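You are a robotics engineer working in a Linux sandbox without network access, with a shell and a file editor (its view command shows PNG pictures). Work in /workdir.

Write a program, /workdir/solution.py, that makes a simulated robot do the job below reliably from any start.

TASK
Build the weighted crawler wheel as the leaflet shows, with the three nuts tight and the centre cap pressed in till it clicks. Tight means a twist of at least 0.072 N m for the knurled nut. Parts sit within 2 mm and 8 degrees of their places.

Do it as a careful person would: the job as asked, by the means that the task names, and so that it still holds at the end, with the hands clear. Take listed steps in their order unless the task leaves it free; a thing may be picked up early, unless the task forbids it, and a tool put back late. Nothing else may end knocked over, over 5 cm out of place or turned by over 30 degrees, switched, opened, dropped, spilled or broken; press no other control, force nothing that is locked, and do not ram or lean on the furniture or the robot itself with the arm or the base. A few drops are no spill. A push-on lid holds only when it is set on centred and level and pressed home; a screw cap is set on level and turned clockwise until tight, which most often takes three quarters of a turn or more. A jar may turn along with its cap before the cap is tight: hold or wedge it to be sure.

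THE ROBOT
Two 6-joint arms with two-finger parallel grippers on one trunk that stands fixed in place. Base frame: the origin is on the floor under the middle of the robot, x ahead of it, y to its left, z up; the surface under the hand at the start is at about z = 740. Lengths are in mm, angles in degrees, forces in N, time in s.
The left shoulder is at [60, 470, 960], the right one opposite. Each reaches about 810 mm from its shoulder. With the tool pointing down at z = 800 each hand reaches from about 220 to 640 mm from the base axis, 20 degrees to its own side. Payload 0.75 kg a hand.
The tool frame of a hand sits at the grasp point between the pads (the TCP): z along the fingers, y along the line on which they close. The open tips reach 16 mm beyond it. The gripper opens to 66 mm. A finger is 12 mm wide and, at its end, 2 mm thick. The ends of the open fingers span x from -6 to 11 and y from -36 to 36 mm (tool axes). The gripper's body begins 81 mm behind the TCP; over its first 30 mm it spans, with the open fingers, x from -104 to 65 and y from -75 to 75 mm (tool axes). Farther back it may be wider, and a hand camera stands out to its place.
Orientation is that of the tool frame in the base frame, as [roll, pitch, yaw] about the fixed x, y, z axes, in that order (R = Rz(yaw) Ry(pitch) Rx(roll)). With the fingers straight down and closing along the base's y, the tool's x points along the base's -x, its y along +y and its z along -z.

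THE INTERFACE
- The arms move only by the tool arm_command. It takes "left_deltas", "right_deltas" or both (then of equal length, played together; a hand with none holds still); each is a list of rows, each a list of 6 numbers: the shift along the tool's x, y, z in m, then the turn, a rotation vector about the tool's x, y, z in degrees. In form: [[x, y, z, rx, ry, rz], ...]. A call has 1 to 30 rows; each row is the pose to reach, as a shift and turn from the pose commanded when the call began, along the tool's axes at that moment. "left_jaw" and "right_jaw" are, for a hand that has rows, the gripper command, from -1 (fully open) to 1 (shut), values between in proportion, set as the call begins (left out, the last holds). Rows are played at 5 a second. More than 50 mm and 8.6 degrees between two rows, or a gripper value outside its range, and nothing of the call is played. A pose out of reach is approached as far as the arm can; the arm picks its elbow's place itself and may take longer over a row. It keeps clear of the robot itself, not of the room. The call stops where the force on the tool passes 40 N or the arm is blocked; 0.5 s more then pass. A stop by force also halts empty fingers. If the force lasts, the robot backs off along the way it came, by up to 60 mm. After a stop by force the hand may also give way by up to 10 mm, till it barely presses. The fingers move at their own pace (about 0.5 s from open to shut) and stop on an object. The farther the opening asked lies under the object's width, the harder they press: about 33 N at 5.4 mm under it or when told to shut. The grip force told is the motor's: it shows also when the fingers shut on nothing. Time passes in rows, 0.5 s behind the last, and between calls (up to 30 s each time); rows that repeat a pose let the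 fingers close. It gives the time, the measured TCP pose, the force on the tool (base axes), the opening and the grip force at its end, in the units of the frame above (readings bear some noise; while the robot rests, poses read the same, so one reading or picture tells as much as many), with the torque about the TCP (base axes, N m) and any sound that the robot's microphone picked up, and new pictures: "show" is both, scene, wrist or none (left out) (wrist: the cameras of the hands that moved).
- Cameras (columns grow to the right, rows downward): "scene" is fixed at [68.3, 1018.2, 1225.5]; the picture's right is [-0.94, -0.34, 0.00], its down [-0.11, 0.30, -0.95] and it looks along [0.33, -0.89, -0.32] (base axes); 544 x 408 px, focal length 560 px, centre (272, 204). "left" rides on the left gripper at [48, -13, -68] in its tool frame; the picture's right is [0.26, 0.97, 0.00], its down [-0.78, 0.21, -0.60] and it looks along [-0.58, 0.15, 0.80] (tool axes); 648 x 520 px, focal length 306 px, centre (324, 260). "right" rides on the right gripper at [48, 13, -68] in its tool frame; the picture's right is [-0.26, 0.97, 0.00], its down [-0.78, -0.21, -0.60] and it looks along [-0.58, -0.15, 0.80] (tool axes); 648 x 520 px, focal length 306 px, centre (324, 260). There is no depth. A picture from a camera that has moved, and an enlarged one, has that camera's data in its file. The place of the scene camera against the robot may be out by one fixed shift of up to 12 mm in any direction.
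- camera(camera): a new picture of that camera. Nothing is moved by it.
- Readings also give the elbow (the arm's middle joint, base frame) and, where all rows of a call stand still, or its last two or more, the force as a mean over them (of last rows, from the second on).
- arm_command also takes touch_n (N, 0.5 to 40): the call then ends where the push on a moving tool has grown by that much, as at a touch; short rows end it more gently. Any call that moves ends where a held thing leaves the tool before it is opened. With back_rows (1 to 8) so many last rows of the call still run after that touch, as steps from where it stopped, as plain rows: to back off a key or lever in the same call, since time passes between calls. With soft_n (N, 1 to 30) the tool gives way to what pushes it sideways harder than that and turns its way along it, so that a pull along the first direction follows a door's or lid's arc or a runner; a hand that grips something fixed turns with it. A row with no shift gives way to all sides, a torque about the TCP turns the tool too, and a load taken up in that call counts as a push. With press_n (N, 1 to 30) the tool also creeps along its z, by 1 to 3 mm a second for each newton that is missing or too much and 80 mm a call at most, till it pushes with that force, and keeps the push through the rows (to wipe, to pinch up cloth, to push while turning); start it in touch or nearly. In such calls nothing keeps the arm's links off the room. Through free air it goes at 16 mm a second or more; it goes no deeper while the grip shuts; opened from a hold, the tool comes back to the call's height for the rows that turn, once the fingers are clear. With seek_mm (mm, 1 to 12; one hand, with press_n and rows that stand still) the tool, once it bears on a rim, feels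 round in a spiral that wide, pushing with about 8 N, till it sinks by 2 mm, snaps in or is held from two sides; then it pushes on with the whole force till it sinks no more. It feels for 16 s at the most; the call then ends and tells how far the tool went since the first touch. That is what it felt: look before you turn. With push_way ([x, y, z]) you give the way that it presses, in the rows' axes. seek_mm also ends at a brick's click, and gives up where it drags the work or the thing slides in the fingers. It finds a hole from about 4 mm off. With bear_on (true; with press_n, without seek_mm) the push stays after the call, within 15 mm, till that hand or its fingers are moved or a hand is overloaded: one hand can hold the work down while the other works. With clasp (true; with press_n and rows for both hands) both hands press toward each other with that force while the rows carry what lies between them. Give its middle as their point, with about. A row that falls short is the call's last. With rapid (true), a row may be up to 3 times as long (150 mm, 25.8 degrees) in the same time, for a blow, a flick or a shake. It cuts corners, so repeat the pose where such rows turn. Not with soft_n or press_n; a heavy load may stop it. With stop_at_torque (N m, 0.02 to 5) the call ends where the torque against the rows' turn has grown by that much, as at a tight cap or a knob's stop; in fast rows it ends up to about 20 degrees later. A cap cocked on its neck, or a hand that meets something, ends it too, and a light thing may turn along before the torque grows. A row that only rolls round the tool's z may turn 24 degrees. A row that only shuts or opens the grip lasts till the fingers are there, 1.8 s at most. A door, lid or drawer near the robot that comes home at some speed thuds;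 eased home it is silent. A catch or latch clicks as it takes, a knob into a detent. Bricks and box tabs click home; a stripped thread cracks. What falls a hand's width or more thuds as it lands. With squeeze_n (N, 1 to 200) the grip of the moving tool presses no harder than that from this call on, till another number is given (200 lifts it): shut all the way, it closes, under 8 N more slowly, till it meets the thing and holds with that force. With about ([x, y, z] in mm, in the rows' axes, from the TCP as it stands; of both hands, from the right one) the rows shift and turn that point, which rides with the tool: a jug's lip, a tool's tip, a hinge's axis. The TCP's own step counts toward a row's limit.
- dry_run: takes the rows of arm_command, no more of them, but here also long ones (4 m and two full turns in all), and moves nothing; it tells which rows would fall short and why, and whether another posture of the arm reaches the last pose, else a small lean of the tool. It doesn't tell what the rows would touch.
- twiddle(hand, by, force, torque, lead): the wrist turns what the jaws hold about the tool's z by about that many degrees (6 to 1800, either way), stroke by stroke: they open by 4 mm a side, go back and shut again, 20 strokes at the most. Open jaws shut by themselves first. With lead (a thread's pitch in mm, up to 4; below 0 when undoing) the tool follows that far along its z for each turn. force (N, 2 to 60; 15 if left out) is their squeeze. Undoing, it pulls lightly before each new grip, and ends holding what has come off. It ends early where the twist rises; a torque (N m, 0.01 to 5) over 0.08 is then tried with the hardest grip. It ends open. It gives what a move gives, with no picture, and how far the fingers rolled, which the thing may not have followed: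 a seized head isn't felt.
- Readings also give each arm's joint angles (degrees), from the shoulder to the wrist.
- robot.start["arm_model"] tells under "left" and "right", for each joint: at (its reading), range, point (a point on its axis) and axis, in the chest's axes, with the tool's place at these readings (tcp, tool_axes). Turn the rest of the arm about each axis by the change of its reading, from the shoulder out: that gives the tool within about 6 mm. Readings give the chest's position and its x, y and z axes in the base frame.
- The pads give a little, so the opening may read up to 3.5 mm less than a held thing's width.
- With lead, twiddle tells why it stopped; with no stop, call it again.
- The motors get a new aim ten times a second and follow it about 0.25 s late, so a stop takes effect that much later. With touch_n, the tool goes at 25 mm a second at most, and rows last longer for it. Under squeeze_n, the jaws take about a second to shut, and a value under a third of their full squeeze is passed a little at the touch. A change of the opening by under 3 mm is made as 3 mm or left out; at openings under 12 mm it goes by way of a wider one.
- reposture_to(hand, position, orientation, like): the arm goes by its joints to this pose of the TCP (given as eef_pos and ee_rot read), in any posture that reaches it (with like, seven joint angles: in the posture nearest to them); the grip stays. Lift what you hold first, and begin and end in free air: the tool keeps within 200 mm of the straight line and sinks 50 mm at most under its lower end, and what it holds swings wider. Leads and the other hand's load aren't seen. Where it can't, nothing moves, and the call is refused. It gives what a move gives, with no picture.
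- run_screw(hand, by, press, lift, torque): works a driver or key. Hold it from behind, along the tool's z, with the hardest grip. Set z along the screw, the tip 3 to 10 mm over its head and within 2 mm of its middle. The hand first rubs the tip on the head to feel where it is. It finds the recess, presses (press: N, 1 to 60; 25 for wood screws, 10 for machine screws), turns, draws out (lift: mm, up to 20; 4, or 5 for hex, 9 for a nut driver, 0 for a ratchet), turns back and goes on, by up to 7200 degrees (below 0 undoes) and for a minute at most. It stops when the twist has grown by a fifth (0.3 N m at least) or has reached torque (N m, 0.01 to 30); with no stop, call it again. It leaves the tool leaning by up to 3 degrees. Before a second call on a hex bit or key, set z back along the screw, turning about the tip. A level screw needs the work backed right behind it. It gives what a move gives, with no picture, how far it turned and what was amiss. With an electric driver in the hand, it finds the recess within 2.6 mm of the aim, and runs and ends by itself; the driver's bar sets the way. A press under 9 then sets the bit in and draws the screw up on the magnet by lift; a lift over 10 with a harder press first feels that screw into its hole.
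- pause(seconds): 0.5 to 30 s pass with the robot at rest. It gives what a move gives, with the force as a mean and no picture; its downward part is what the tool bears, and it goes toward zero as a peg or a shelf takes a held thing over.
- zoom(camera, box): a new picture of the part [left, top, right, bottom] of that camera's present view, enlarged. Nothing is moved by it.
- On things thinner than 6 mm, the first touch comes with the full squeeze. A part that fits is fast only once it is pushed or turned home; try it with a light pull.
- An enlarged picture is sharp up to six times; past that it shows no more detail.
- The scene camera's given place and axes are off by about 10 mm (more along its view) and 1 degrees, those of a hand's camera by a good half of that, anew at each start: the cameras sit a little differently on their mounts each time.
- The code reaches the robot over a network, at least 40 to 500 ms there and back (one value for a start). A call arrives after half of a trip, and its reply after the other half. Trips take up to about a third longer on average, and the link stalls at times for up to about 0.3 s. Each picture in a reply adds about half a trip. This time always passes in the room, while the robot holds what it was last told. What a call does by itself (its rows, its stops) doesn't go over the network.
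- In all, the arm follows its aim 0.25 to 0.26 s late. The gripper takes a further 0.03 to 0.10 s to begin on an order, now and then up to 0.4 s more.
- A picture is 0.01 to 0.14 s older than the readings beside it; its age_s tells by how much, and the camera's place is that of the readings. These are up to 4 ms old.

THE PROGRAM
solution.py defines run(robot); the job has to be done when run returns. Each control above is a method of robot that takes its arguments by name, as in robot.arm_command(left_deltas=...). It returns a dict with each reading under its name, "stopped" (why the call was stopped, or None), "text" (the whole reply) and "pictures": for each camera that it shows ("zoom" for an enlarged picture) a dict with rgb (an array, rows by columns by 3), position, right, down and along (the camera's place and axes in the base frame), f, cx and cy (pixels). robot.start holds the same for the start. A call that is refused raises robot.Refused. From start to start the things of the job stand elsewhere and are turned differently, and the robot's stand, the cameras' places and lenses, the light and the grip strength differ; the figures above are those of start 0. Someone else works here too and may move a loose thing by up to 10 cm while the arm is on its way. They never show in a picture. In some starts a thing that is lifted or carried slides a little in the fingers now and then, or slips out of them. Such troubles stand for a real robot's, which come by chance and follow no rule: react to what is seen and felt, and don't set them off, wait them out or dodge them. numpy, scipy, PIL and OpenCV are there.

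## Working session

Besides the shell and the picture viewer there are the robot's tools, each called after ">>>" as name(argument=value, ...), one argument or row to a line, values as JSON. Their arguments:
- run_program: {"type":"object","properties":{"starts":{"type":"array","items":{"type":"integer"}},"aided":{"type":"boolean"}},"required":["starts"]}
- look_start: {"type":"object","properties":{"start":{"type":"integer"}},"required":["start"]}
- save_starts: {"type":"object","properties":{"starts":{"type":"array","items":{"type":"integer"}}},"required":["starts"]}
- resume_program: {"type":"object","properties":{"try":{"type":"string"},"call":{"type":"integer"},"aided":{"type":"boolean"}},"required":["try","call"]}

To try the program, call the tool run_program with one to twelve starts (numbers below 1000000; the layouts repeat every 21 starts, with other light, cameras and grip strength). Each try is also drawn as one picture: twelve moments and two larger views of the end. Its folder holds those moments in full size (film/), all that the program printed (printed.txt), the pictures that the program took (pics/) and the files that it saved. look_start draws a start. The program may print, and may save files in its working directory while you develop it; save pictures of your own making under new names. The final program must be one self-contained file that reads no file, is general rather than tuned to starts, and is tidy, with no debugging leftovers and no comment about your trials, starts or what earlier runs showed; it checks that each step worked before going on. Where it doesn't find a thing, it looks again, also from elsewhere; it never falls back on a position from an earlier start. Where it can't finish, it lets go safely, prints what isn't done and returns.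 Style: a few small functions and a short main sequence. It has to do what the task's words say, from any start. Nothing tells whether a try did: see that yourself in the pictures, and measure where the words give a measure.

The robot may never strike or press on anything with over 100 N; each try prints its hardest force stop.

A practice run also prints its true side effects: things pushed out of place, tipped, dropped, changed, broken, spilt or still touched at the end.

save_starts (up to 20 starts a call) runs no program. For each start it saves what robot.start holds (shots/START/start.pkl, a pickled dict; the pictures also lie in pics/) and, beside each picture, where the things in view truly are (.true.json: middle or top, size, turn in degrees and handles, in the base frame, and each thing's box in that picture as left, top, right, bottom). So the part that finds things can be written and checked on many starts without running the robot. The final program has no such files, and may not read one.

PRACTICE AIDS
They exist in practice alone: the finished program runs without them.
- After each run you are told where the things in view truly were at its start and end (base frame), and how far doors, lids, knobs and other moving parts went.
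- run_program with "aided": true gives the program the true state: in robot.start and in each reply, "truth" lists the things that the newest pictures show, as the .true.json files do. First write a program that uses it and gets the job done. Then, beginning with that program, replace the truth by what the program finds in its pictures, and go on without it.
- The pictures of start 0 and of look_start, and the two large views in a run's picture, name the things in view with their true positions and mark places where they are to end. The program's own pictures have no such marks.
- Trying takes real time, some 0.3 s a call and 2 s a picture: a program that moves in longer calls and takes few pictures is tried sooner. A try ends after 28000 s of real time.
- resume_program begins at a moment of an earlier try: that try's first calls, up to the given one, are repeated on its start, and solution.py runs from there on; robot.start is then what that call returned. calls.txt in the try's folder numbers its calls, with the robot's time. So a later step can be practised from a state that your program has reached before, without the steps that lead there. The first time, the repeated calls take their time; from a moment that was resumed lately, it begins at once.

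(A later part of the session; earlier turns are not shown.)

```bash
cd /workdir; ls runs | tail -8; d=$(ls -d runs/038_start148); grep -n '^\[' $d/dbg.txt | grep -v 'descend\|wheel \|barrel left\|barrel right\|rms' | grep -n 'nut\|TROUBLE\|FAULT\|peck\|stroke\|put \|MISHAP' | cut -c1-260 | tail -120
```

```text
037_start1025
037_start1027
038_start148
038_start152
038_start155
038_start160
038_start164
038_start166
1099:1462:[1895 3438s c742]    observe knurled nut right 0.00 -0.29688716 [353.36 -48.67 775.3 ] [11.72  4.15 -2.14] 88.97 T [336.0, -14.0, 791.0] d42 tilt 180 yaw 77.0
1100:1463:[1896 3438s c743]    observe knurled nut right 0.00 -0.50 [301.16  11.45 779.2 ] [  7.35 -14.05  -3.47] 101.35 T [282.0, 0.0, 788.0] d24 tilt 70 yaw 136.0
1101:1464:[1897 3438s c744]    observe knurled nut right 0.00 0.76087826 [287.78  -3.53 786.72] [-12.2  -12.14  -2.43] 84.32 T [282.0, 0.0, 788.0] d7 tilt 70 yaw 136.0
1102:1465:[1898 3438s c744]    observe knurled nut right 0.00 0.97 [301.68 -10.62 795.94] [-4.5  -2.32 -7.52] 1.94 T [297.0, -7.0, 795.0] d6 tilt 0 yaw 111.0
1103:1466:[1899 3438s c744]    observe knurled nut right 0.00 0.90 [301.25  -9.52 793.5 ] [-11.11  15.68   4.35] 6.48 T [297.0, -7.0, 795.0] d5 tilt 0 yaw 111.0
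1104:1467:[1900 3438s c745]    observe knurled nut right 0.00 -0.53 [329.21 -26.58 777.87] [10.66 15.53 -4.8 ] 79.79 T [336.0, -14.0, 791.0] d19 tilt 180 yaw 77.0
1105:1468:[1901 3438s c746]    observe knurled nut right 0.00 -0.087644696 [288.43  12.05 777.42] [11.53 -7.27 -0.02] 101.00 T [282.0, 0.0, 788.0] d17 tilt 70 yaw 136.0
1106:1469:[1902 3438s c747]    observe knurled nut right 0.00 -0.6821226 [287.51  -4.43 783.73] [ 4.42 -6.85  1.05] 83.87 T [282.0, 0.0, 788.0] d8 tilt 70 yaw 136.0
1107:1470:[1903 3438s c747]    observe knurled nut right 0.00 0.96 [301.39 -10.01 794.33] [12.12  4.47 11.65] 4.14 T [297.0, -7.0, 795.0] d5 tilt 0 yaw 111.0
1108:1471:[1904 3438s c748]    observe knurled nut right 0.00 -0.57 [309.12 -23.43 791.17] [13.66  7.96  8.49] 79.87 T [297.0, -7.0, 795.0] d21 tilt 0 yaw 111.0
1109:1472:[1905 3438s c749]    observe knurled nut right 0.00 -0.33052975 [301.6  -54.65 786.03] [-0.05 -6.36  3.36] 93.02 T [297.0, -7.0, 795.0] d49 tilt 0 yaw 111.0
1110:1473:[1906 3438s c750]    observe knurled nut right 0.00 -0.18640783 [282.11 -36.1  782.5 ] [  9.74 -15.42   5.06] 91.45 T [297.0, -7.0, 795.0] d35 tilt 0 yaw 111.0
1111:1474:[1910 3476s c751]    observe knurled nut left 0.00 -0.75 [468.58 230.89 752.93] [-11.78  -7.35   4.43] 65.24 T [336.0, -14.0, 791.0] d281 tilt 180 yaw 77.0
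1112:1475:[1913 3479s c752]    observe knurled nut left 0.00 -0.64 [507.93  88.21 746.44] [15.37  4.47 -2.06] 95.55 T [336.0, -14.0, 791.0] d205 tilt 180 yaw 77.0
1113:1476:[1914 3479s c753]    observe knurled nut left 0.00 -0.66 [505.35 124.3  749.1 ] [12.49 -4.14  0.6 ] 89.09 T [336.0, -14.0, 791.0] d223 tilt 180 yaw 77.0
1114:1477:[1918 3489s c754]    observe knurled nut right 0.00 -0.72 [454.8  133.68 747.4 ] [ 0.12 14.49 -1.1 ] 138.14 T [297.0, -7.0, 795.0] d217 tilt 0 yaw 111.0
1115:1478:[1919 3489s c755]    observe knurled nut right 0.00 -0.60 [459.64  86.37 748.88] [ 4.56 13.8   0.38] 91.21 T [297.0, -7.0, 795.0] d193 tilt 0 yaw 111.0
1116:1479:[1920 3489s c755]    observe knurled nut right 0.00 -0.61 [460.75 169.95 749.37] [5.15 4.72 0.87] 90.07 T [297.0, -7.0, 795.0] d245 tilt 0 yaw 111.0
1117:1480:[1921 3489s c756]    observe knurled nut right 0.00 -0.61 [497.32  83.84 751.28] [-4.53 11.27  2.78] 93.09 T [297.0, -7.0, 795.0] d224 tilt 0 yaw 111.0
1118:1481:[1922 3489s c757]    observe knurled nut right 0.00 -0.59 [497.88 130.97 750.99] [-4.97 12.39  2.49] 92.90 T [297.0, -7.0, 795.0] d248 tilt 0 yaw 111.0
1119:1482:[1929 3509s c759]    observe knurled nut right 0.00 -0.027258128 [ 735.02 -271.59  757.24] [-5.3   9.87  8.74] 88.94 T [297.0, -7.0, 795.0] d513 tilt 0 yaw 111.0
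1120:1483:[1930 3509s c760]    observe knurled nut right 0.00 -0.15893906 [ 789.79 -271.64  753.48] [ 3.25 11.56  4.98] 91.35 T [297.0, -7.0, 795.0] d561 tilt 0 yaw 111.0
1121:1484:[1942 3537s c762]    observe knurled nut left 0.00 -0.33887306 [236.18 560.39 749.98] [12.67  0.47  1.48] 87.07 T [282.0, 0.0, 788.0] d564 tilt 70 yaw 136.0
1122:1485:[1943 3537s c762]    observe knurled nut left 0.00 -0.16967383 [256.15 590.93 747.12] [13.99 -6.63 -1.38] 91.13 T [282.0, 0.0, 788.0] d593 tilt 70 yaw 136.0
1123:1486:[1944 3537s c763]    observe knurled nut left 0.00 -0.2088067 [261.02 611.96 751.2 ] [ -2.61 -16.46   2.7 ] 99.06 T [282.0, 0.0, 788.0] d613 tilt 70 yaw 136.0
1124:1487:[1947 3542s c764]    observe knurled nut left 0.00 -0.16977525 [376.26 579.49 747.97] [ 5.82 14.72 -0.53] 86.80 T [282.0, 0.0, 788.0] d588 tilt 70 yaw 136.0
1125:1488:[1948 3542s c765]    observe knurled nut left 0.00 -0.71 [498.91 551.38 748.58] [11.99  0.59  0.08] 77.77 T [336.0, -14.0, 791.0] d590 tilt 180 yaw 77.0
1126:1489:[1952 3550s c765]    observe knurled nut right 0.00 -0.23 [ 586.07 -622.28  750.25] [13.31 -8.76  1.75] 87.28 T [297.0, -7.0, 795.0] d681 tilt 0 yaw 111.0
1127:1490:[1959 3564s c767]    observe knurled nut right 0.00 -0.51 [ 597.9  -410.53  748.51] [-1.86  7.91  0.01] 99.87 T [297.0, -7.0, 795.0] d506 tilt 0 yaw 111.0
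1128:1491:[1962 3572s c767] grip for knurled nut right -35.53 direct True tilt 0.00 [ 59.2   47.11  67.08  -2.73  66.31 118.83]
1129:1492:[1965 3581s c767]    observe knurled nut right 0.00 0.78 [339.8  -16.63 789.66] [-0.7   0.04  2.54] 2.44 T [336.0, -14.0, 791.0] d5 tilt 180 yaw 77.0
1130:1493:[1965 3581s c768] grip for knurled nut right -39.87 direct True tilt 0.00 [ 59.26  46.81  67.14  -2.73  66.56 119.01]
1134:1499:[1975 3605s c768]    peck [ 0.22  0.91 48.16] [0.2, -1.2, -2.4]
1136:1502:[1981 3615s c769]    sits knurled nut 0.53 1.42 739.05 0.42 T [337.0, -14.0, 791.0] d5 tilt 180 yaw -125.0
1137:1504:[1983 3619s c769]    sits knurled nut 0.51 0.54 738.73 0.37 T [337.0, -14.0, 791.0] d5 tilt 180 yaw -125.0
1138:1506:[1986 3630s c769]    sits knurled nut 0.30 0.66 739.75 0.28 T [337.0, -14.0, 791.0] d6 tilt 180 yaw -125.0
1139:1508:[1991 3653s c770]    sits knurled nut 0.39 0.20 739.35 0.50 T [337.0, -14.0, 791.0] d7 tilt 180 yaw -125.0
1140:1509:[1991 3653s c770] !!!! TROUBLE the knurled nut does not sit in its place Traceback (most recent call last):
1141:1521:[1999 3668s c772]    observe knurled nut right 0.00 -0.56 [ 412.64 -410.53  746.15] [  5.08 -16.27  -2.35] 73.59 T [337.0, -14.0, 791.0] d406 tilt 180 yaw -125.0
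1142:1522:[2000 3668s c772]    observe knurled nut right 0.00 -0.47 [460.61 140.46 742.02] [ 7.83 21.34 -6.48] 74.28 T [337.0, -14.0, 791.0] d204 tilt 180 yaw -125.0
1143:1523:[2001 3668s c773]    observe knurled nut right 0.00 -0.53 [450.32 177.44 748.22] [-3.03 12.72 -0.28] 97.07 T [337.0, -14.0, 791.0] d227 tilt 180 yaw -125.0
1144:1524:[2002 3668s c774]    observe knurled nut right 0.00 -0.44 [455.8   85.27 754.53] [-0.59 -0.6   6.03] 78.30 T [337.0, -14.0, 791.0] d159 tilt 180 yaw -125.0
1145:1525:[2006 3678s c775]    observe knurled nut right 0.00 -0.21919125 [377.09  24.62 777.78] [ 4.05  9.53 -0.86] 90.75 T [337.0, -14.0, 791.0] d57 tilt 180 yaw -125.0
1146:1526:[2007 3678s c776]    observe knurled nut right 0.00 -0.08346802 [324.33  33.61 784.12] [-19.7   -9.38   0.23] 100.96 T [337.0, -14.0, 791.0] d50 tilt 180 yaw -125.0
1147:1527:[2008 3678s c777]    observe knurled nut right 0.00 -0.55 [335.18  16.94 787.26] [-14.87  -9.09   3.38] 105.47 T [337.0, -14.0, 791.0] d31 tilt 180 yaw -125.0
1148:1528:[2009 3678s c778]    observe knurled nut right 0.00 -0.57 [344.74  -5.14 789.19] [-11.34 -14.2    5.31] 107.21 T [337.0, -14.0, 791.0] d12 tilt 180 yaw -125.0
1149:1529:[2010 3678s c778]    observe knurled nut right 0.00 -0.42 [345.82  -6.42 784.54] [-16.28   1.47   0.66] 98.70 T [337.0, -14.0, 791.0] d13 tilt 180 yaw -125.0
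1150:1530:[2011 3678s c779]    observe knurled nut right 0.00 -0.029950798 [356.47 -15.55 783.93] [-11.66   9.3    0.04] 71.72 T [337.0, -14.0, 791.0] d21 tilt 180 yaw -125.0
1151:1531:[2012 3678s c780]    observe knurled nut right 0.00 -0.47 [319.68  21.01 790.38] [ -7.39 -15.96   6.5 ] 95.12 T [297.0, -7.0, 795.0] d36 tilt 0 yaw 110.0
1152:1532:[2013 3678s c781]    observe knurled nut right 0.00 -0.56 [316.35  19.57 795.43] [-16.74  -0.44   5.06] 88.97 T [297.0, -7.0, 795.0] d33 tilt 0 yaw 110.0
1153:1533:[2014 3678s c782]    observe knurled nut right 0.00 -0.57 [344.32  -5.23 790.47] [ 5.2  -8.28  0.1 ] 107.55 T [337.0, -14.0, 791.0] d11 tilt 180 yaw -125.0
1154:1534:[2015 3678s c782]    observe knurled nut right 0.00 0.84 [340.36 -17.91 786.97] [-4.78 -4.   -3.4 ] 2.20 T [337.0, -14.0, 791.0] d7 tilt 180 yaw -125.0
1155:1535:[2016 3678s c782]    observe knurled nut right 0.00 0.87 [340.79 -17.84 785.89] [-10.37  13.03   2.  ] 1.41 T [337.0, -14.0, 791.0] d7 tilt 180 yaw -125.0
1156:1536:[2017 3678s c783]    observe knurled nut right 0.00 -0.0054688454 [292.53  54.37 778.79] [-11.55   6.46   0.15] 97.97 T [282.0, 0.0, 788.0] d56 tilt 70 yaw 136.0
1157:1537:[2018 3678s c784]    observe knurled nut right 0.00 -0.52 [313.66  19.23 794.54] [  3.56 -11.71  10.65] 88.45 T [297.0, -7.0, 795.0] d31 tilt 0 yaw 110.0
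1158:1538:[2019 3678s c785]    observe knurled nut right 0.00 -0.53 [313.19  19.31 796.44] [-2.93  5.33  6.06] 93.90 T [297.0, -7.0, 795.0] d31 tilt 0 yaw 110.0
1159:1539:[2020 3678s c786]    observe knurled nut right 0.00 -0.38286683 [312.43   5.47 790.07] [-9.72  8.45 -0.3 ] 102.35 T [297.0, -7.0, 795.0] d20 tilt 0 yaw 110.0
1160:1540:[2021 3678s c786]    observe knurled nut right 0.00 0.85 [340.7  -17.8  786.81] [12.53  2.14 -3.56] 1.20 T [337.0, -14.0, 791.0] d7 tilt 180 yaw -125.0
1161:1541:[2022 3678s c787]    observe knurled nut right 0.00 -0.55 [324.76 -26.54 794.29] [-9.44 10.36 10.4 ] 90.53 T [337.0, -14.0, 791.0] d18 tilt 180 yaw -125.0
1162:1542:[2023 3678s c788]    observe knurled nut right 0.00 -0.061412185 [326.15 -39.02 780.37] [-14.07  14.85   1.72] 87.59 T [337.0, -14.0, 791.0] d29 tilt 180 yaw -125.0
1163:1543:[2024 3678s c788]    observe knurled nut right 0.00 -0.57 [297.17   4.17 789.43] [  4.03 -20.75   5.55] 83.28 T [297.0, -7.0, 795.0] d12 tilt 0 yaw 110.0
1164:1544:[2025 3678s c789]    observe knurled nut right 0.00 -0.023341715 [302.53  13.93 803.92] [ 3.36  5.97 13.55] 89.71 T [297.0, -7.0, 795.0] d23 tilt 0 yaw 110.0
1165:1545:[2026 3678s c789]    observe knurled nut right 0.00 0.90 [300.49 -10.43 795.79] [-4.71 -1.42 -9.02] 5.85 T [297.0, -7.0, 795.0] d5 tilt 0 yaw 110.0
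1166:1546:[2027 3678s c790]    observe knurled nut right 0.00 0.87 [300.7  -10.37 794.79] [-10.52  15.59   4.42] 5.98 T [297.0, -7.0, 795.0] d5 tilt 0 yaw 110.0
1167:1547:[2028 3678s c791]    observe knurled nut right 0.00 -0.011174947 [321.12 -39.04 786.07] [3.88 3.88 2.19] 89.10 T [337.0, -14.0, 791.0] d30 tilt 180 yaw -125.0
1168:1548:[2029 3678s c792]    observe knurled nut right 0.00 -0.37329048 [269.08  12.89 780.89] [-7.1 -6.  -3. ] 91.50 T [282.0, 0.0, 788.0] d20 tilt 70 yaw 136.0
1169:1549:[2030 3678s c793]    observe knurled nut right 0.00 -0.39204055 [268.98  12.76 781.92] [-13.22  10.83  -1.96] 91.46 T [282.0, 0.0, 788.0] d19 tilt 70 yaw 136.0
1170:1550:[2031 3678s c794]    observe knurled nut right 0.00 0.89 [300.58 -10.54 794.42] [12.35  4.49 10.53] 4.90 T [297.0, -7.0, 795.0] d5 tilt 0 yaw 110.0
1171:1551:[2032 3678s c794]    observe knurled nut right 0.00 -0.56 [305.21 -22.89 793.62] [10.96  9.1   9.74] 97.05 T [297.0, -7.0, 795.0] d18 tilt 0 yaw 110.0
1172:1552:[2033 3678s c795]    observe knurled nut right 0.00 -0.2907259 [287.62 -46.39 785.08] [-12.66   2.56   1.2 ] 89.18 T [297.0, -7.0, 795.0] d42 tilt 0 yaw 110.0
1173:1553:[2034 3678s c797]    observe knurled nut right 0.00 -0.51448435 [264.55 -14.02 788.43] [-6.72  7.04  9.79] 86.24 T [282.0, 0.0, 788.0] d22 tilt 70 yaw 136.0
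1174:1554:[2038 3716s c798]    observe knurled nut left 0.00 -0.68 [ 416.74 -197.09  748.73] [-15.    -9.26   0.23] 84.05 T [337.0, -14.0, 791.0] d204 tilt 180 yaw -125.0
1175:1555:[2044 3728s c799]    observe knurled nut right 0.00 -0.55 [ 415.21 -410.5   747.38] [  7.65 -13.75  -1.12] 106.82 T [337.0, -14.0, 791.0] d406 tilt 180 yaw -125.0
1176:1556:[2045 3728s c800]    observe knurled nut right 0.00 -0.43 [459.55 138.69 744.35] [ 8.19 19.53 -4.15] 73.94 T [337.0, -14.0, 791.0] d201 tilt 180 yaw -125.0
1177:1557:[2046 3728s c801]    observe knurled nut right 0.00 -0.51 [447.2  171.26 755.53] [-6.15  6.55  7.03] 86.22 T [337.0, -14.0, 791.0] d218 tilt 180 yaw -125.0
1178:1558:[2050 3737s c802]    observe knurled nut right 0.00 -0.10164775 [376.78  22.92 778.41] [ 3.74  7.82 -0.24] 87.48 T [337.0, -14.0, 791.0] d56 tilt 180 yaw -125.0
1179:1559:[2051 3737s c803]    observe knurled nut right 0.00 -0.09606719 [331.82  32.19 784.08] [-12.21 -10.8    0.2 ] 103.87 T [337.0, -14.0, 791.0] d47 tilt 180 yaw -125.0
1180:1560:[2052 3737s c804]    observe knurled nut right 0.00 -0.54 [335.15  16.66 787.45] [-14.9   -9.37   3.57] 105.34 T [337.0, -14.0, 791.0] d31 tilt 180 yaw -125.0
1181:1561:[2053 3737s c804]    observe knurled nut right 0.00 -0.60 [344.86  -5.43 788.72] [-11.21 -14.5    4.83] 107.68 T [337.0, -14.0, 791.0] d12 tilt 180 yaw -125.0
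1182:1562:[2054 3737s c805]    observe knurled nut right 0.00 -0.46 [346.46  -6.46 782.91] [-15.64   1.43  -0.97] 97.63 T [337.0, -14.0, 791.0] d15 tilt 180 yaw -125.0
1183:1563:[2055 3737s c806]    observe knurled nut right 0.00 -0.039569855 [356.82 -13.27 785.35] [-11.3   11.59   1.46] 108.55 T [337.0, -14.0, 791.0] d21 tilt 180 yaw -125.0
1184:1564:[2056 3737s c807]    observe knurled nut right 0.00 -0.085651785 [309.71  31.19 784.13] [-17.35  -5.78   0.25] 85.48 T [297.0, -7.0, 795.0] d42 tilt 0 yaw 110.0
1185:1565:[2057 3737s c808]    observe knurled nut right 0.00 -0.55 [334.    16.87 789.14] [ 0.91 -3.13 -1.23] 105.30 T [337.0, -14.0, 791.0] d31 tilt 180 yaw -125.0
1186:1566:[2058 3737s c809]    observe knurled nut right 0.00 -0.55 [338.59  -6.18 803.59] [-0.52 -9.22 13.21] 95.30 T [337.0, -14.0, 791.0] d15 tilt 180 yaw -125.0
1187:1567:[2059 3737s c809]    observe knurled nut right 0.00 0.84 [340.75 -18.01 786.41] [-4.39 -4.09 -3.96] 1.21 T [337.0, -14.0, 791.0] d7 tilt 180 yaw -125.0
1188:1568:[2060 3737s c809]    observe knurled nut right 0.00 0.85 [340.83 -18.04 786.11] [-10.33  12.84   2.22] 1.40 T [337.0, -14.0, 791.0] d7 tilt 180 yaw -125.0
1189:1569:[2061 3737s c810]    observe knurled nut right 0.00 -0.06450817 [295.18  55.31 778.85] [-8.9  7.4  0.2] 98.44 T [282.0, 0.0, 788.0] d58 tilt 70 yaw 136.0
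1190:1570:[2062 3737s c811]    observe knurled nut right 0.00 -0.52 [313.02  18.92 796.67] [  2.91 -12.02  12.79] 93.56 T [297.0, -7.0, 795.0] d31 tilt 0 yaw 110.0
1191:1571:[2063 3737s c812]    observe knurled nut right 0.00 -0.49 [317.67  19.87 797.22] [1.54 5.89 6.85] 95.19 T [297.0, -7.0, 795.0] d34 tilt 0 yaw 110.0
1192:1572:[2064 3737s c813]    observe knurled nut right 0.00 -0.2454164 [316.16   8.53 793.23] [-5.99 11.51  2.86] 103.53 T [297.0, -7.0, 795.0] d25 tilt 0 yaw 110.0
1193:1573:[2065 3737s c813]    observe knurled nut right 0.00 0.88 [340.77 -18.05 786.14] [12.6   1.89 -4.24] 1.57 T [337.0, -14.0, 791.0] d7 tilt 180 yaw -125.0
1194:1574:[2066 3737s c813]    observe knurled nut right 0.00 -0.58 [322.5  -26.96 799.67] [-11.71   9.94  15.78] 90.76 T [337.0, -14.0, 791.0] d21 tilt 180 yaw -125.0
1195:1575:[2067 3737s c814]    observe knurled nut right 0.00 -0.01968202 [323.84 -39.3  781.29] [-16.38  14.56   2.64] 89.69 T [337.0, -14.0, 791.0] d30 tilt 180 yaw -125.0
1196:1576:[2068 3737s c815]    observe knurled nut right 0.00 -0.51 [303.12  13.75 801.17] [  9.98 -11.17  17.28] 86.73 T [297.0, -7.0, 795.0] d22 tilt 0 yaw 110.0
1197:1577:[2069 3737s c816]    observe knurled nut right 0.00 -0.097046465 [316.3   20.59 784.97] [17.13 12.64 -5.4 ] 52.17 T [297.0, -7.0, 795.0] d35 tilt 0 yaw 110.0
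1198:1578:[2070 3737s c816]    observe knurled nut right 0.00 0.89 [300.38 -10.68 796.15] [-4.81 -1.67 -8.66] 6.54 T [297.0, -7.0, 795.0] d5 tilt 0 yaw 110.0
1199:1579:[2071 3737s c817]    observe knurled nut right 0.00 0.86 [301.59 -10.07 791.91] [-9.62 15.9   1.54] 11.13 T [297.0, -7.0, 795.0] d6 tilt 0 yaw 110.0
1200:1580:[2072 3737s c818]    observe knurled nut right 0.00 -0.08184034 [302.89 -53.23 773.24] [-14.35 -10.3  -10.65] 76.89 T [297.0, -7.0, 795.0] d51 tilt 0 yaw 110.0
1201:1581:[2073 3737s c819]    observe knurled nut right 0.00 -0.3639173 [274.97  24.3  780.93] [-1.21  5.4  -2.96] 89.92 T [282.0, 0.0, 788.0] d26 tilt 70 yaw 136.0
1202:1582:[2074 3737s c820]    observe knurled nut right 0.00 -0.36839813 [269.09  13.09 779.48] [-13.11  11.16  -4.41] 91.65 T [282.0, 0.0, 788.0] d20 tilt 70 yaw 136.0
1203:1583:[2075 3737s c820]    observe knurled nut right 0.00 0.91 [300.76 -10.5  793.87] [12.53  4.53  9.98] 4.97 T [297.0, -7.0, 795.0] d5 tilt 0 yaw 110.0
1204:1584:[2076 3737s c821]    observe knurled nut right 0.00 -0.55 [305.53 -22.48 789.95] [11.28  9.51  6.06] 97.49 T [297.0, -7.0, 795.0] d18 tilt 0 yaw 110.0
1205:1585:[2077 3737s c822]    observe knurled nut right 0.00 -0.2738928 [287.75 -46.37 784.13] [-12.53   2.58   0.24] 90.98 T [297.0, -7.0, 795.0] d42 tilt 0 yaw 110.0
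1206:1586:[2078 3737s c822]    observe knurled nut right 0.00 -0.4838414 [264.7  -13.79 783.67] [-6.56  7.26  5.03] 85.52 T [282.0, 0.0, 788.0] d23 tilt 70 yaw 136.0
1207:1587:[2087 3787s c824]    observe knurled nut right 0.00 -0.52 [ 505.84 -494.77  747.94] [-15.44 -10.45  -0.56] 62.01 T [337.0, -14.0, 791.0] d511 tilt 180 yaw -125.0
1208:1588:[2097 3812s c826]    observe knurled nut left 0.00 -0.51 [458.95  82.5  750.95] [8.1  4.56 2.45] 81.52 T [297.0, -7.0, 795.0] d190 tilt 0 yaw 110.0
1209:1589:[2106 3828s c828]    observe knurled nut left 0.00 -0.47 [452.42 124.1  743.39] [ -3.8  -10.63  -5.11] 86.29 T [297.0, -7.0, 795.0] d210 tilt 0 yaw 110.0
1210:1590:[2107 3828s c829]    observe knurled nut left 0.00 -0.54 [475.41 221.38 745.79] [-7.47 -4.81 -2.71] 86.95 T [297.0, -7.0, 795.0] d294 tilt 0 yaw 110.0
1211:1591:[2108 3828s c830]    observe knurled nut left 0.00 -0.70 [505.77  76.1  750.14] [  2.52 -10.29   1.64] 139.31 T [297.0, -7.0, 795.0] d229 tilt 0 yaw 110.0
1212:1592:[2109 3828s c830]    observe knurled nut left 0.00 -0.76 [498.71 125.1  749.02] [-3.33 -8.97  0.52] 64.04 T [297.0, -7.0, 795.0] d245 tilt 0 yaw 110.0
1213:1593:[2112 3836s c832]    observe knurled nut left 0.00 -0.70 [476.16 233.05 746.29] [-8.24  3.29 -2.21] 60.08 T [337.0, -14.0, 791.0] d287 tilt 180 yaw -125.0
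1214:1594:[2124 3865s c833] grip for knurled nut right -35.38 direct True tilt 0.00 [  59.84   46.86   67.62   -2.73   66.04 -120.42]
1215:1595:[2128 3878s c833]    observe knurled nut right 0.00 0.74 [339.85 -17.56 789.31] [-0.52  0.36  2.34] 6.98 T [337.0, -14.0, 791.0] d5 tilt 180 yaw -125.0
1216:1596:[2128 3878s c833] grip for knurled nut right -39.79 direct True tilt 0.00 [  59.91   46.65   67.53   -2.73   66.33 -120.4 ]
1220:1603:[2138 3896s c834]    peck [ 1.18 -0.35 48.31] [1.5, 0.3, -0.7]
1222:1606:[2144 3906s c834]    sits knurled nut 0.37 0.15 739.39 0.78 T [336.0, -16.0, 791.0] d6 tilt 180 yaw 162.0
1223:1608:[2146 3909s c834]    sits knurled nut 0.58 1.30 738.85 0.71 T [336.0, -16.0, 791.0] d5 tilt 180 yaw 162.0
1224:1610:[2149 3921s c835]    sits knurled nut 0.30 0.76 739.74 0.30 T [336.0, -16.0, 791.0] d6 tilt 180 yaw 162.0
1225:1612:[2154 3944s c835]    sits knurled nut 0.45 0.49 739.35 0.32 T [336.0, -16.0, 791.0] d7 tilt 180 yaw 162.0
1226:1613:[2154 3944s c835] !!!! TROUBLE the knurled nut does not sit in its place Traceback (most recent call last):
```

```bash
cd /workdir; cat src/devdraw.py; cat src/dev.py | head -70; cat r11.py
```

```text
def overlay(view,items,scale=1):
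    im=(255*(view.rgb/255.)**.7).astype(np.uint8)[...,::-1].copy()
    if scale!=1: im=cv2.resize(im,None,fx=scale,fy=scale,interpolation=cv2.INTER_CUBIC)
    for shape,T in items:
        for u in view.outline(shape,T)[1]: cv2.circle(im,tuple(int(x) for x in np.round(((u+.5)*scale-.5)*16)),14,(0,255,0),-1,cv2.LINE_AA,4)
    return im
def sheet(ims,cols,name,scale=1):
    ims=list(ims)+[ims[0]*0]*(-len(ims)%cols)
    im=np.vstack([np.hstack(ims[i:i+cols]) for i in range(0,len(ims),cols)])
    cv2.imwrite(name,cv2.resize(im,None,fx=scale,fy=scale,interpolation=cv2.INTER_AREA))

# ---- dev harness
import pickle, time, builtins, base64, zlib, traceback
np.set_printoptions(precision=2, suppress=True, linewidth=200)
_out=open('dbg.txt','w'); _L=[None]; _shown=[0]
def dbg(*a):
    _out.write('[%d %.0fs c%.0f] '%(_L[0].n,_L[0].clock,time.process_time())+' '.join('%.2f'%x if isinstance(x,float) else str(x) for x in a)+'\n'); _out.flush()
def show(view,items):
    _shown[0]+=1
    cv2.imwrite('o_%04d_%03d.jpg'%(_L[0].n,_shown[0]),overlay(view,items),[1,88])
    d={k:v for k,v in view.__dict__.items() if k not in('arm','load','rgb')}; d.update(mount=view.arm.mount,side=view.arm.side,n=_L[0].n,items=[(SHAPES.get(id(s)),T) for s,T in items],load=view.load and (SHAPES.get(id(view.load[0])),view.load[1]))
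    with open('views.pkl','ab') as f: pickle.dump(d,f)
SHAPES={id(v):k for k,v in list(globals().items()) if isinstance(v,Shape)}
KINDS={k:v for k,v in list(globals().items()) if isinstance(v,Kind)}
def things(r,name): return [t for t in r['truth'] if t['name']==name]
class Log:
    def __init__(s, robot):
        s._r=robot; s.start=robot.start; s.Refused=robot.Refused; s.n=0; s.last=robot.start; s.truth=None; s.seen={}; s.clock=0; _L[0]=s
    def __getattr__(s,name):
        f=getattr(s._r,name)
        def g(**kw):
            r=f(**kw); s.n+=1; s.last=r; s.clock=r.get('clock',s.clock)
            if r.get('truth'):
                s.truth=r['truth']
                for t in s.truth: s.seen[t['name'],tuple(t.get('centre',[0]))]=t
            ex=[l for l in r['text'].split('\n') if not l.startswith(('clock','left_','right_','chest','pictures','left joints allow','right joints allow'))]
            if name not in('zoom','camera') and (ex or r.get('stopped')): dbg('   #',name,r.get('stopped'),ex)
            return r
        return g
def _kn(k): return [n for n,v in KINDS.items() if v is k][0]
def checkpoint(cell,label):
    _L[0].pause(seconds=.5)
    P=lambda p: None if p is None else (_kn(p.kind),p.pose,p.grip,p.score)
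    st=dict(clock=_L[0].last['clock'],n=_L[0].n,label=label,ground=cell.ground,barrel=P(cell.barrel),loose=[P(p) for p in cell.loose],fitted=[(_kn(k),T) for k,T in cell.fitted],
        rest={k:v for k,v in cell.__dict__.items() if k not in('arms','ground','barrel','loose','fitted','missed','wanted')},
        arms=[{k:(v if k!='load' else None if v is None else cell.loose.index(v) if v in cell.loose else -1) for k,v in a.__dict__.items() if k not in('robot','pair')} for a in cell.arms])
    open('ck_%04d_%s.txt'%(_L[0].n,label),'w').write(base64.b64encode(zlib.compress(pickle.dumps(st))).decode())
    dbg('==== checkpoint',label,_L[0].last.get('clock'))
def restore(robot,text):
    S=[pickle.loads(zlib.decompress(base64.b64decode(t))) for t in text.split()]; st=min(S,key=lambda s:abs(s.get('clock',1e4)-robot.start.get('clock',1e4))); c=Cell.__new__(Cell); robot.n=st['n']
    def P(x):
        if x is None: return None
        p=Part(KINDS[x[0]],x[1]); p.grip=x[2]; p.score=x[3] if len(x)>3 else .8; return p
    c.__dict__.update(st['rest']); c.missed=[]; c.wanted=None; c.ground=st['ground']; c.barrel=P(st['barrel']); c.loose=[P(x) for x in st['loose']]; c.fitted=[(KINDS[k],T) for k,T in st['fitted']]; c.arms=[]
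    for d in st['arms']:
        a=Arm.__new__(Arm); a.snapped=False; a.__dict__.update(d); a.robot=robot; a.load=None if d['load'] is None else c.barrel if d['load']<0 else c.loose[d['load']]; c.arms.append(a); a.pair=c.arms
    return c
STATE=None
STOP=99
TRUE_NAMES={'barrel':'wheel barrel','tyre':'crawler tyre'}
def nearest_truth(kind,T):
    m=origin(T@shift(kind.shape.middle)); L=[t for t in (_L[0].truth or []) if t['name']==TRUE_NAMES.get(kind.name,kind.name)]
    if not L: return 'T none'
    t=min(L,key=lambda t:norm(t['centre']-m)); return 'T %s d%.0f tilt %s yaw %s'%(t['centre'],norm(t['centre']-m),t.get('tilt'),t.get('yaw'))
def wheel_truth():
    L=_L[0].truth or []; b=[t for t in L if t['name']=='wheel barrel']
    if not b: return 'none'
    b=b[0]; return (b['centre'],b.get('yaw'),b.get('tilt'),[(t['centre'][2],round((t.get('yaw',0)-b.get('yaw',0))%360)) for t in L if t['name']=='knurled nut' and t['centre'][2]>785])

def run(robot):
    robot = Log(robot)
    cell, steps = restore(robot, STATE) if STATE else Cell(robot), plan()
    steps = steps[getattr(cell, 'done', 0):]
    while steps and attempt(cell, *steps[0]):
        cell.done = getattr(cell, 'done', 0) + 1; checkpoint(cell, 's%d' % cell.done)
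        if cell.done >= STOP: break
        steps.pop(0)
    stand_clear(cell)
    print('Not done: ' + '; '.join(step[0] for step in steps) if steps else 'The wheel is built.')
exec(open('r1.py').read())
import re,collections,sys
res=[]
def dbg(*a): res.append(a)
rows=[]
for run in sorted(glob.glob('runs/03[05]_*'))[int(sys.argv[1])::2]:
    run=run[5:]
    L=open(f'runs/{run}/dbg.txt').read().split('\n'); S={d['n']:d for d in shots(run)}; F=picture_files(run)
    cks=sorted(glob.glob(f'runs/{run}/ck_*_s2.txt'))
    if not cks: continue
    c=restore(cks[0]); wood={a.side:getattr(a,'wood',None) for a in c.arms}
    for l in L:
        m=re.match(r'\[(\d+) .*observe knurled nut (\w+) \S+ (\S+) \[(.*?)\] \[(.*?)\] (\S+) T (?:none|\[(.*)\] d(\d+) tilt (\d+) yaw (\S+))',l)
        if not m or int(m[1]) not in S or run=='030_start124' and int(m[1])>700: continue
        d=S[int(m[1])]; v=view_of(d,F)
        if wood[m[2]] is None: o,_=overview_of(d,F); flatten(o); v.arm.wood=o.arm.wood
        else: v.arm.wood=wood[m[2]]
        g=np.array(m[4].split(),float)-np.array(m[5].split(),float); p=Part(NUTS,shift(g-NUT.middle)); snap=lambda *a: v
        observe(v.arm,p,15,.0); s=res[-1][4]; far=norm(origin(v.camera)-g)>250
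        real=m[7] and norm((np.array(eval(m[7]))-g)[:2])<22
        rival=0
        if real and int(m[9])<20: rival=locate(v,NUT,(shift(p.middle)@ry(180)@shift(-NUT.middle))[None],4,RESTING)[1]
        rows.append((run,int(m[1]),far,('lying' if int(m[9])>45 else 'upright') if real else 'phantom',float(m[3]),s,res[-1][7],rival))
pickle.dump(rows,open('nutobs%s.pkl'%sys.argv[1],'wb'))
```

```bash
cd /workdir; for s in 148 152 155 160 164 166; do echo == $s; grep '^\[' runs/038_start$s/dbg.txt | grep 'observe knurled' | grep 'tilt 1[678][0-9]' | grep ' d[0-9] \| d1[0-3] ' | awk '{print $1,$7,$9}' | tr '\n' ';' | cut -c1-1500; echo; done; grep '^\[' runs/038_start152/dbg.txt | grep -n '@@@@\|TROUBLE' | cut -c1-170
```

```text
== 148
[395 left 0.88;[396 left 0.93;[398 left 0.90;[400 left 0.85;[402 left 0.74;[1190 left 0.81;[1276 right 0.79;[1505 right -0.24474537;[1510 right 0.86;[1511 right 0.86;[1516 right 0.85;[1548 right -0.57;[1554 right 0.83;[1555 right 0.85;[1560 right 0.84;[1619 left 0.86;[1660 right -0.56;[1665 right -0.64;[1666 right 0.91;[1667 right 0.85;[1672 right 0.86;[1705 right -0.60;[1706 right -0.46;[1711 right 0.84;[1712 right 0.88;[1717 right 0.88;[1782 left 0.81;[1836 right 0.72;[1837 right 0.76;[1842 right 0.71;[1843 right -0.55;[1887 right 0.71;[1888 right 0.75;[1892 right -0.25635585;[1893 right 0.73;[1965 right 0.78;[2009 right -0.57;[2010 right -0.42;[2014 right -0.57;[2015 right 0.84;[2016 right 0.87;[2021 right 0.85;[2053 right -0.60;[2059 right 0.84;[2060 right 0.85;[2065 right 0.88;[2128 right 0.74;

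== 152
[559 right 0.83;[561 right 0.71;[563 right 0.78;[565 right 0.72;[576 right 0.73;[620 right -0.60;[624 right 0.80;[625 right 0.83;[630 right 0.76;[631 right 0.79;[664 right 0.77;[665 right 0.80;[666 right -0.58;[670 right 0.78;[671 right 0.77;[733 right 0.82;[774 right -0.54132634;[775 right -0.58;[779 right 0.87;[780 right 0.88;[785 right 0.80;[786 right 0.86;[815 right -0.57;[816 right -0.57;[819 right 0.83;[820 right 0.85;[825 right 0.79;[826 right 0.87;[888 left 0.94;[890 left 0.87;

== 155

== 160
[589 left 0.91;[595 left 0.91;[626 left -0.05411026;[631 left 0.86;[637 left 0.90;[638 left 0.91;[651 left 0.87;[703 left -0.55;[708 left 0.74;[709 left 0.87;[713 left -0.3767801;[714 left 0.87;[766 left 0.85;

== 164
[438 right 0.85;[439 right 0.86;[442 right 0.76;[443 right 0.73;[444 right -0.6632154;[447 right 0.90;

== 166

56:[110 158s c18] @@@@ dropped spoked face
57:[112 161s c18] !!!! TROUBLE the spoked face is not in the fingers Traceback (most recent call last):
76:[139 220s c20] @@@@ dropped barrel
77:[141 222s c20] !!!! TROUBLE the barrel is not in the fingers Traceback (most recent call last):
185:[281 542s c31] !!!! TROUBLE the left arm was stopped (stopped in row 8 (left hand): the held thing left the tool; the commanded pose is now the measured one) Tracebac
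193:[292 563s c32] !!!! TROUBLE the spoked face is not in the fingers Traceback (most recent call last):
255:[370 712s c38] @@@@ nut released off the stud 4.50 56.15
282:[406 792s c40] @@@@ end grip done
318:[458 927s c45] @@@@ nut released off the stud 9 0.00
320:[461 932s c45] @@@@ false sits
324:[469 955s c45] !!!! TROUBLE the fingers have lost hold of a nut Traceback (most recent call last):
334:[486 1007s c47] !!!! TROUBLE a nut has come off its stud Traceback (most recent call last):
372:[534 1069s c70] @@@@ belief flipped
375:[537 1081s c70] @@@@ belief flipped
385:[548 1100s c71] @@@@ belief flipped
393:[557 1122s c71] @@@@ stood upside down
406:[570 1153s c74] !!!! TROUBLE the right arm was stopped (stopped in row 6 (right hand): the force on the tool passed its limit at 40 N (the readings are from after the
449:[601 1229s c77] !!!! TROUBLE the knurled nut does not sit in its place Traceback (most recent call last):
598:[758 1471s c127] !!!! TROUBLE the knurled nut does not sit in its place Traceback (most recent call last):
788:[938 1790s c194] !!!! TROUBLE @@@@ pretend Traceback (most recent call last):
830:[967 1858s c196] @@@@ end grip done
861:[985 1900s c197] @@@@ dropped centre cap
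864:[987 1903s c197] !!!! TROUBLE the centre cap is not in the fingers Traceback (most recent call last):
```

```bash
cd /workdir; cat r1.py | head -30; sed -n 393,450p <(grep '^\[' runs/038_start152/dbg.txt) | cut -c1-210
```

```text
# offline helpers for tidy runs (no views.pkl): rebuild views from pics + json
exec(open('dv2.py').read())
class FA: pass
def rawview(f,opening=66):
    j=json.load(open(f[:-3]+'json')); v=View.__new__(View); v.rgb=rgb_of(f); v.f=j['f']; v.centre=np.array([j['cx'],j['cy']])-.5
    v.camera=camera_pose(j); a=FA(); v.arm=a; a.wood=np.zeros(3); v.load=None; v.opening=opening
    return v
NOM={'left':shift((47.5,-12.6,-67.4))@turn((-31.16,-24,72.41)),'right':shift((47.5,12.6,-67.4))@turn((-25.7,-33.39,100.78))}
def sideview(f,side=None,opening=66):
    v=rawview(f,opening); side=side or ('left' if 'left' in f else 'right'); v.arm.mount=NOM[side]; v.arm.side=side; v.tool=v.camera@inv(NOM[side]); return v
def hit(v,z=TABLE):
    c=origin(v.camera); r=v.camera[:3,:3]@np.r_[(np.array([323.5,259.5])-v.centre)/v.f,1]; return c+r*(z-c[2])/r[2]
[557 1122s c71] @@@@ stood upside down
[557 1122s c72] grip for knurled nut right -36.36 direct True tilt 0.00 [ 39.7   23.22 123.8   -1.14  31.97 148.67]
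[559 1126s c72]    observe knurled nut right 0.00 0.83 [ 318.4  -253.58  743.43] [-2.04 -1.44 -3.35] 39.05 T [324.0, -254.0, 745.0] d6 tilt 180 yaw 22.0
[559 1126s c72] grip for knurled nut right -23.49 direct True tilt 39.05 [39.44 47.48 87.43 -0.11 83.2   5.3 ]
[561 1132s c73]    observe knurled nut right 0.00 0.71 [ 320.79 -252.6   734.32] [ 2.39  0.99 -9.11] 9.46 T [324.0, -254.0, 745.0] d11 tilt 180 yaw 22.0
[561 1132s c73] grip for knurled nut right -20.52 direct True tilt 0.00 [ 39.34  25.71 122.96  -1.14  30.29  88.7 ]
[563 1139s c74]    observe knurled nut right 0.00 0.78 [ 321.86 -253.07  741.99] [ 1.06 -0.48  7.67] 167.39 T [324.0, -254.0, 745.0] d4 tilt 180 yaw 22.0
[563 1139s c74] grip for knurled nut right 277.45 direct False tilt 32.95 [ 21.63  34.39 113.75  35.39  53.4   45.35]
[565 1142s c74]    observe knurled nut right 0.00 0.72 [ 317.93 -251.94  735.35] [-3.93  1.14 -6.64] 14.04 T [324.0, -254.0, 745.0] d12 tilt 180 yaw 22.0
[565 1142s c74] grip for knurled nut right -15.21 direct True tilt 0.00 [ 39.77  25.45 123.17  -1.14  30.35  74.25]
[568 1149s c74]       descend [-0.01  0.58  6.37]
[569 1151s c74]       descend [0.1  0.71 6.38]
[570 1153s c74]    # arm_command stopped in row 6 (right hand): the force on the tool passed its limit at 40 N (the readings are from after the stop); the commanded pose is now the measured one ['stops so far: 
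[570 1153s c74] !!!! TROUBLE the right arm was stopped (stopped in row 6 (right hand): the force on the tool passed its limit at 40 N (the readings are from after the stop); the commanded pose is now the measur
[571 1155s c74]    # arm_command None ['stops so far: 1, the hardest at 40 N']
[572 1156s c74]    # reposture_to None ['stops so far: 1, the hardest at 40 N']
[573 1160s c74]    # arm_command None ['stops so far: 1, the hardest at 40 N']
[574 1160s c74]    wheel 30 0.76 [327.82  -0.5  740.73] 0.32 [ 0.02  0.45 -0.02] [ 0.17 -0.14 -1.21]
[574 1160s c74] grip for knurled nut right -39.86 direct True tilt 0.00 [ 40.25  25.7  122.62  -1.14  30.65  14.73]
[575 1164s c74]    # arm_command None ['stops so far: 1, the hardest at 40 N']
[576 1164s c75]    observe knurled nut right 0.00 0.73 [ 320.34 -251.7   742.78] [2.41 0.24 7.43] 3.42 T [324.0, -254.0, 745.0] d5 tilt 180 yaw 22.0
[576 1164s c75] grip for knurled nut right -42.74 direct True tilt 0.00 [ 40.02  24.66 122.21  -1.14  32.12  14.06]
[577 1167s c75]    # arm_command None ['stops so far: 1, the hardest at 40 N']
[578 1169s c75]    # arm_command None ['stops so far: 1, the hardest at 40 N']
[578 1169s c75]       descend [ 0.95  0.26 -0.02]
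[579 1170s c75]    # arm_command None ['stops so far: 1, the hardest at 40 N']
[579 1170s c75]    shut 11.60
[580 1173s c75]    # arm_command None ['stops so far: 1, the hardest at 40 N']
[581 1180s c75]    # arm_command None ['stops so far: 1, the hardest at 40 N']
[582 1184s c75]    # arm_command None ['stops so far: 1, the hardest at 40 N']
[583 1184s c75]    grip 0.71 11.60 [ 5.74  0.02 17.37] [ 1.01  0.04 -1.91] [-0.79  1.3   0.03]
[584 1184s c75]    wheel 7 0.81 [329.02  -0.21 740.85] 0.62 [1.2  0.29 0.12] [-0.29  0.08  0.25]
[585 1187s c75]    # arm_command None ['stops so far: 1, the hardest at 40 N']
[585 1187s c75]    over [ 0.26 -0.57 55.33]
[586 1189s c75]    # arm_command None ['stops so far: 1, the hardest at 40 N']
[586 1189s c75]    peck [ 0.97  0.46 46.99] [-4.9, -9.8, -1.7]
[587 1190s c75]    # arm_command None ['stops so far: 1, the hardest at 40 N']
[588 1194s c75]    # arm_command None ['stops so far: 1, the hardest at 40 N']
[589 1195s c75]    # arm_command None ['stops so far: 1, the hardest at 40 N']
[589 1195s c75]    opened 17.20
[590 1197s c75]    # arm_command None ['stops so far: 1, the hardest at 40 N']
[591 1198s c75]    # arm_command None ['stops so far: 1, the hardest at 40 N']
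[592 1198s c76]    wheel 7 0.71 [327.98  -2.59 740.58] 0.64 [-1.04 -2.38 -0.27] [ 0.05 -0.47 -1.39]
[592 1198s c76]    sits knurled nut 0.65 1.92 740.58 0.64 T [343.0, 15.0, 791.0] d6 tilt 180 yaw 86.0
[593 1201s c76]    # arm_command None ['stops so far: 1, the hardest at 40 N']
[594 1201s c76]    wheel 7 0.67 [327.43  -2.04 740.62] 0.52 [-0.54  0.55  0.04] [ 0.04  0.27 -0.2 ]
[594 1201s c76]    sits knurled nut 0.73 2.32 740.62 0.52 T [343.0, 15.0, 791.0] d7 tilt 180 yaw 86.0
[595 1208s c76]    # arm_command None ['stops so far: 1, the hardest at 40 N']
[596 1213s c76]    # arm_command None ['stops so far: 1, the hardest at 40 N']
[597 1213s c76]    wheel 7 0.65 [327.18  -1.19 740.25] 0.30 [-0.26  0.84 -0.37] [ 0.62  0.34 -0.05]
[597 1213s c76]    sits knurled nut 0.36 0.63 740.25 0.30 T [343.0, 15.0, 791.0] d7 tilt 180 yaw 86.0
[598 1220s c76]    # arm_command None ['stops so far: 1, the hardest at 40 N']
[599 1227s c76]    # arm_command None ['stops so far: 1, the hardest at 40 N']
[600 1229s c76]    # arm_command None ['stops so far: 1, the hardest at 40 N']
[601 1229s c77]    wheel 7 0.71 [327.18  -1.74 740.45] 0.58 [-0.   -0.55  0.2 ] [-0.67 -0.4   0.31]
[601 1229s c77]    sits knurled nut 0.57 1.00 740.45 0.58 T [343.0, 15.0, 791.0] d7 tilt 180 yaw 86.0
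[601 1229s c77] !!!! TROUBLE the knurled nut does not sit in its place Traceback (most recent call last):
[602 1235s c77]    # arm_command None ['stops so far: 1, the hardest at 40 N']
```

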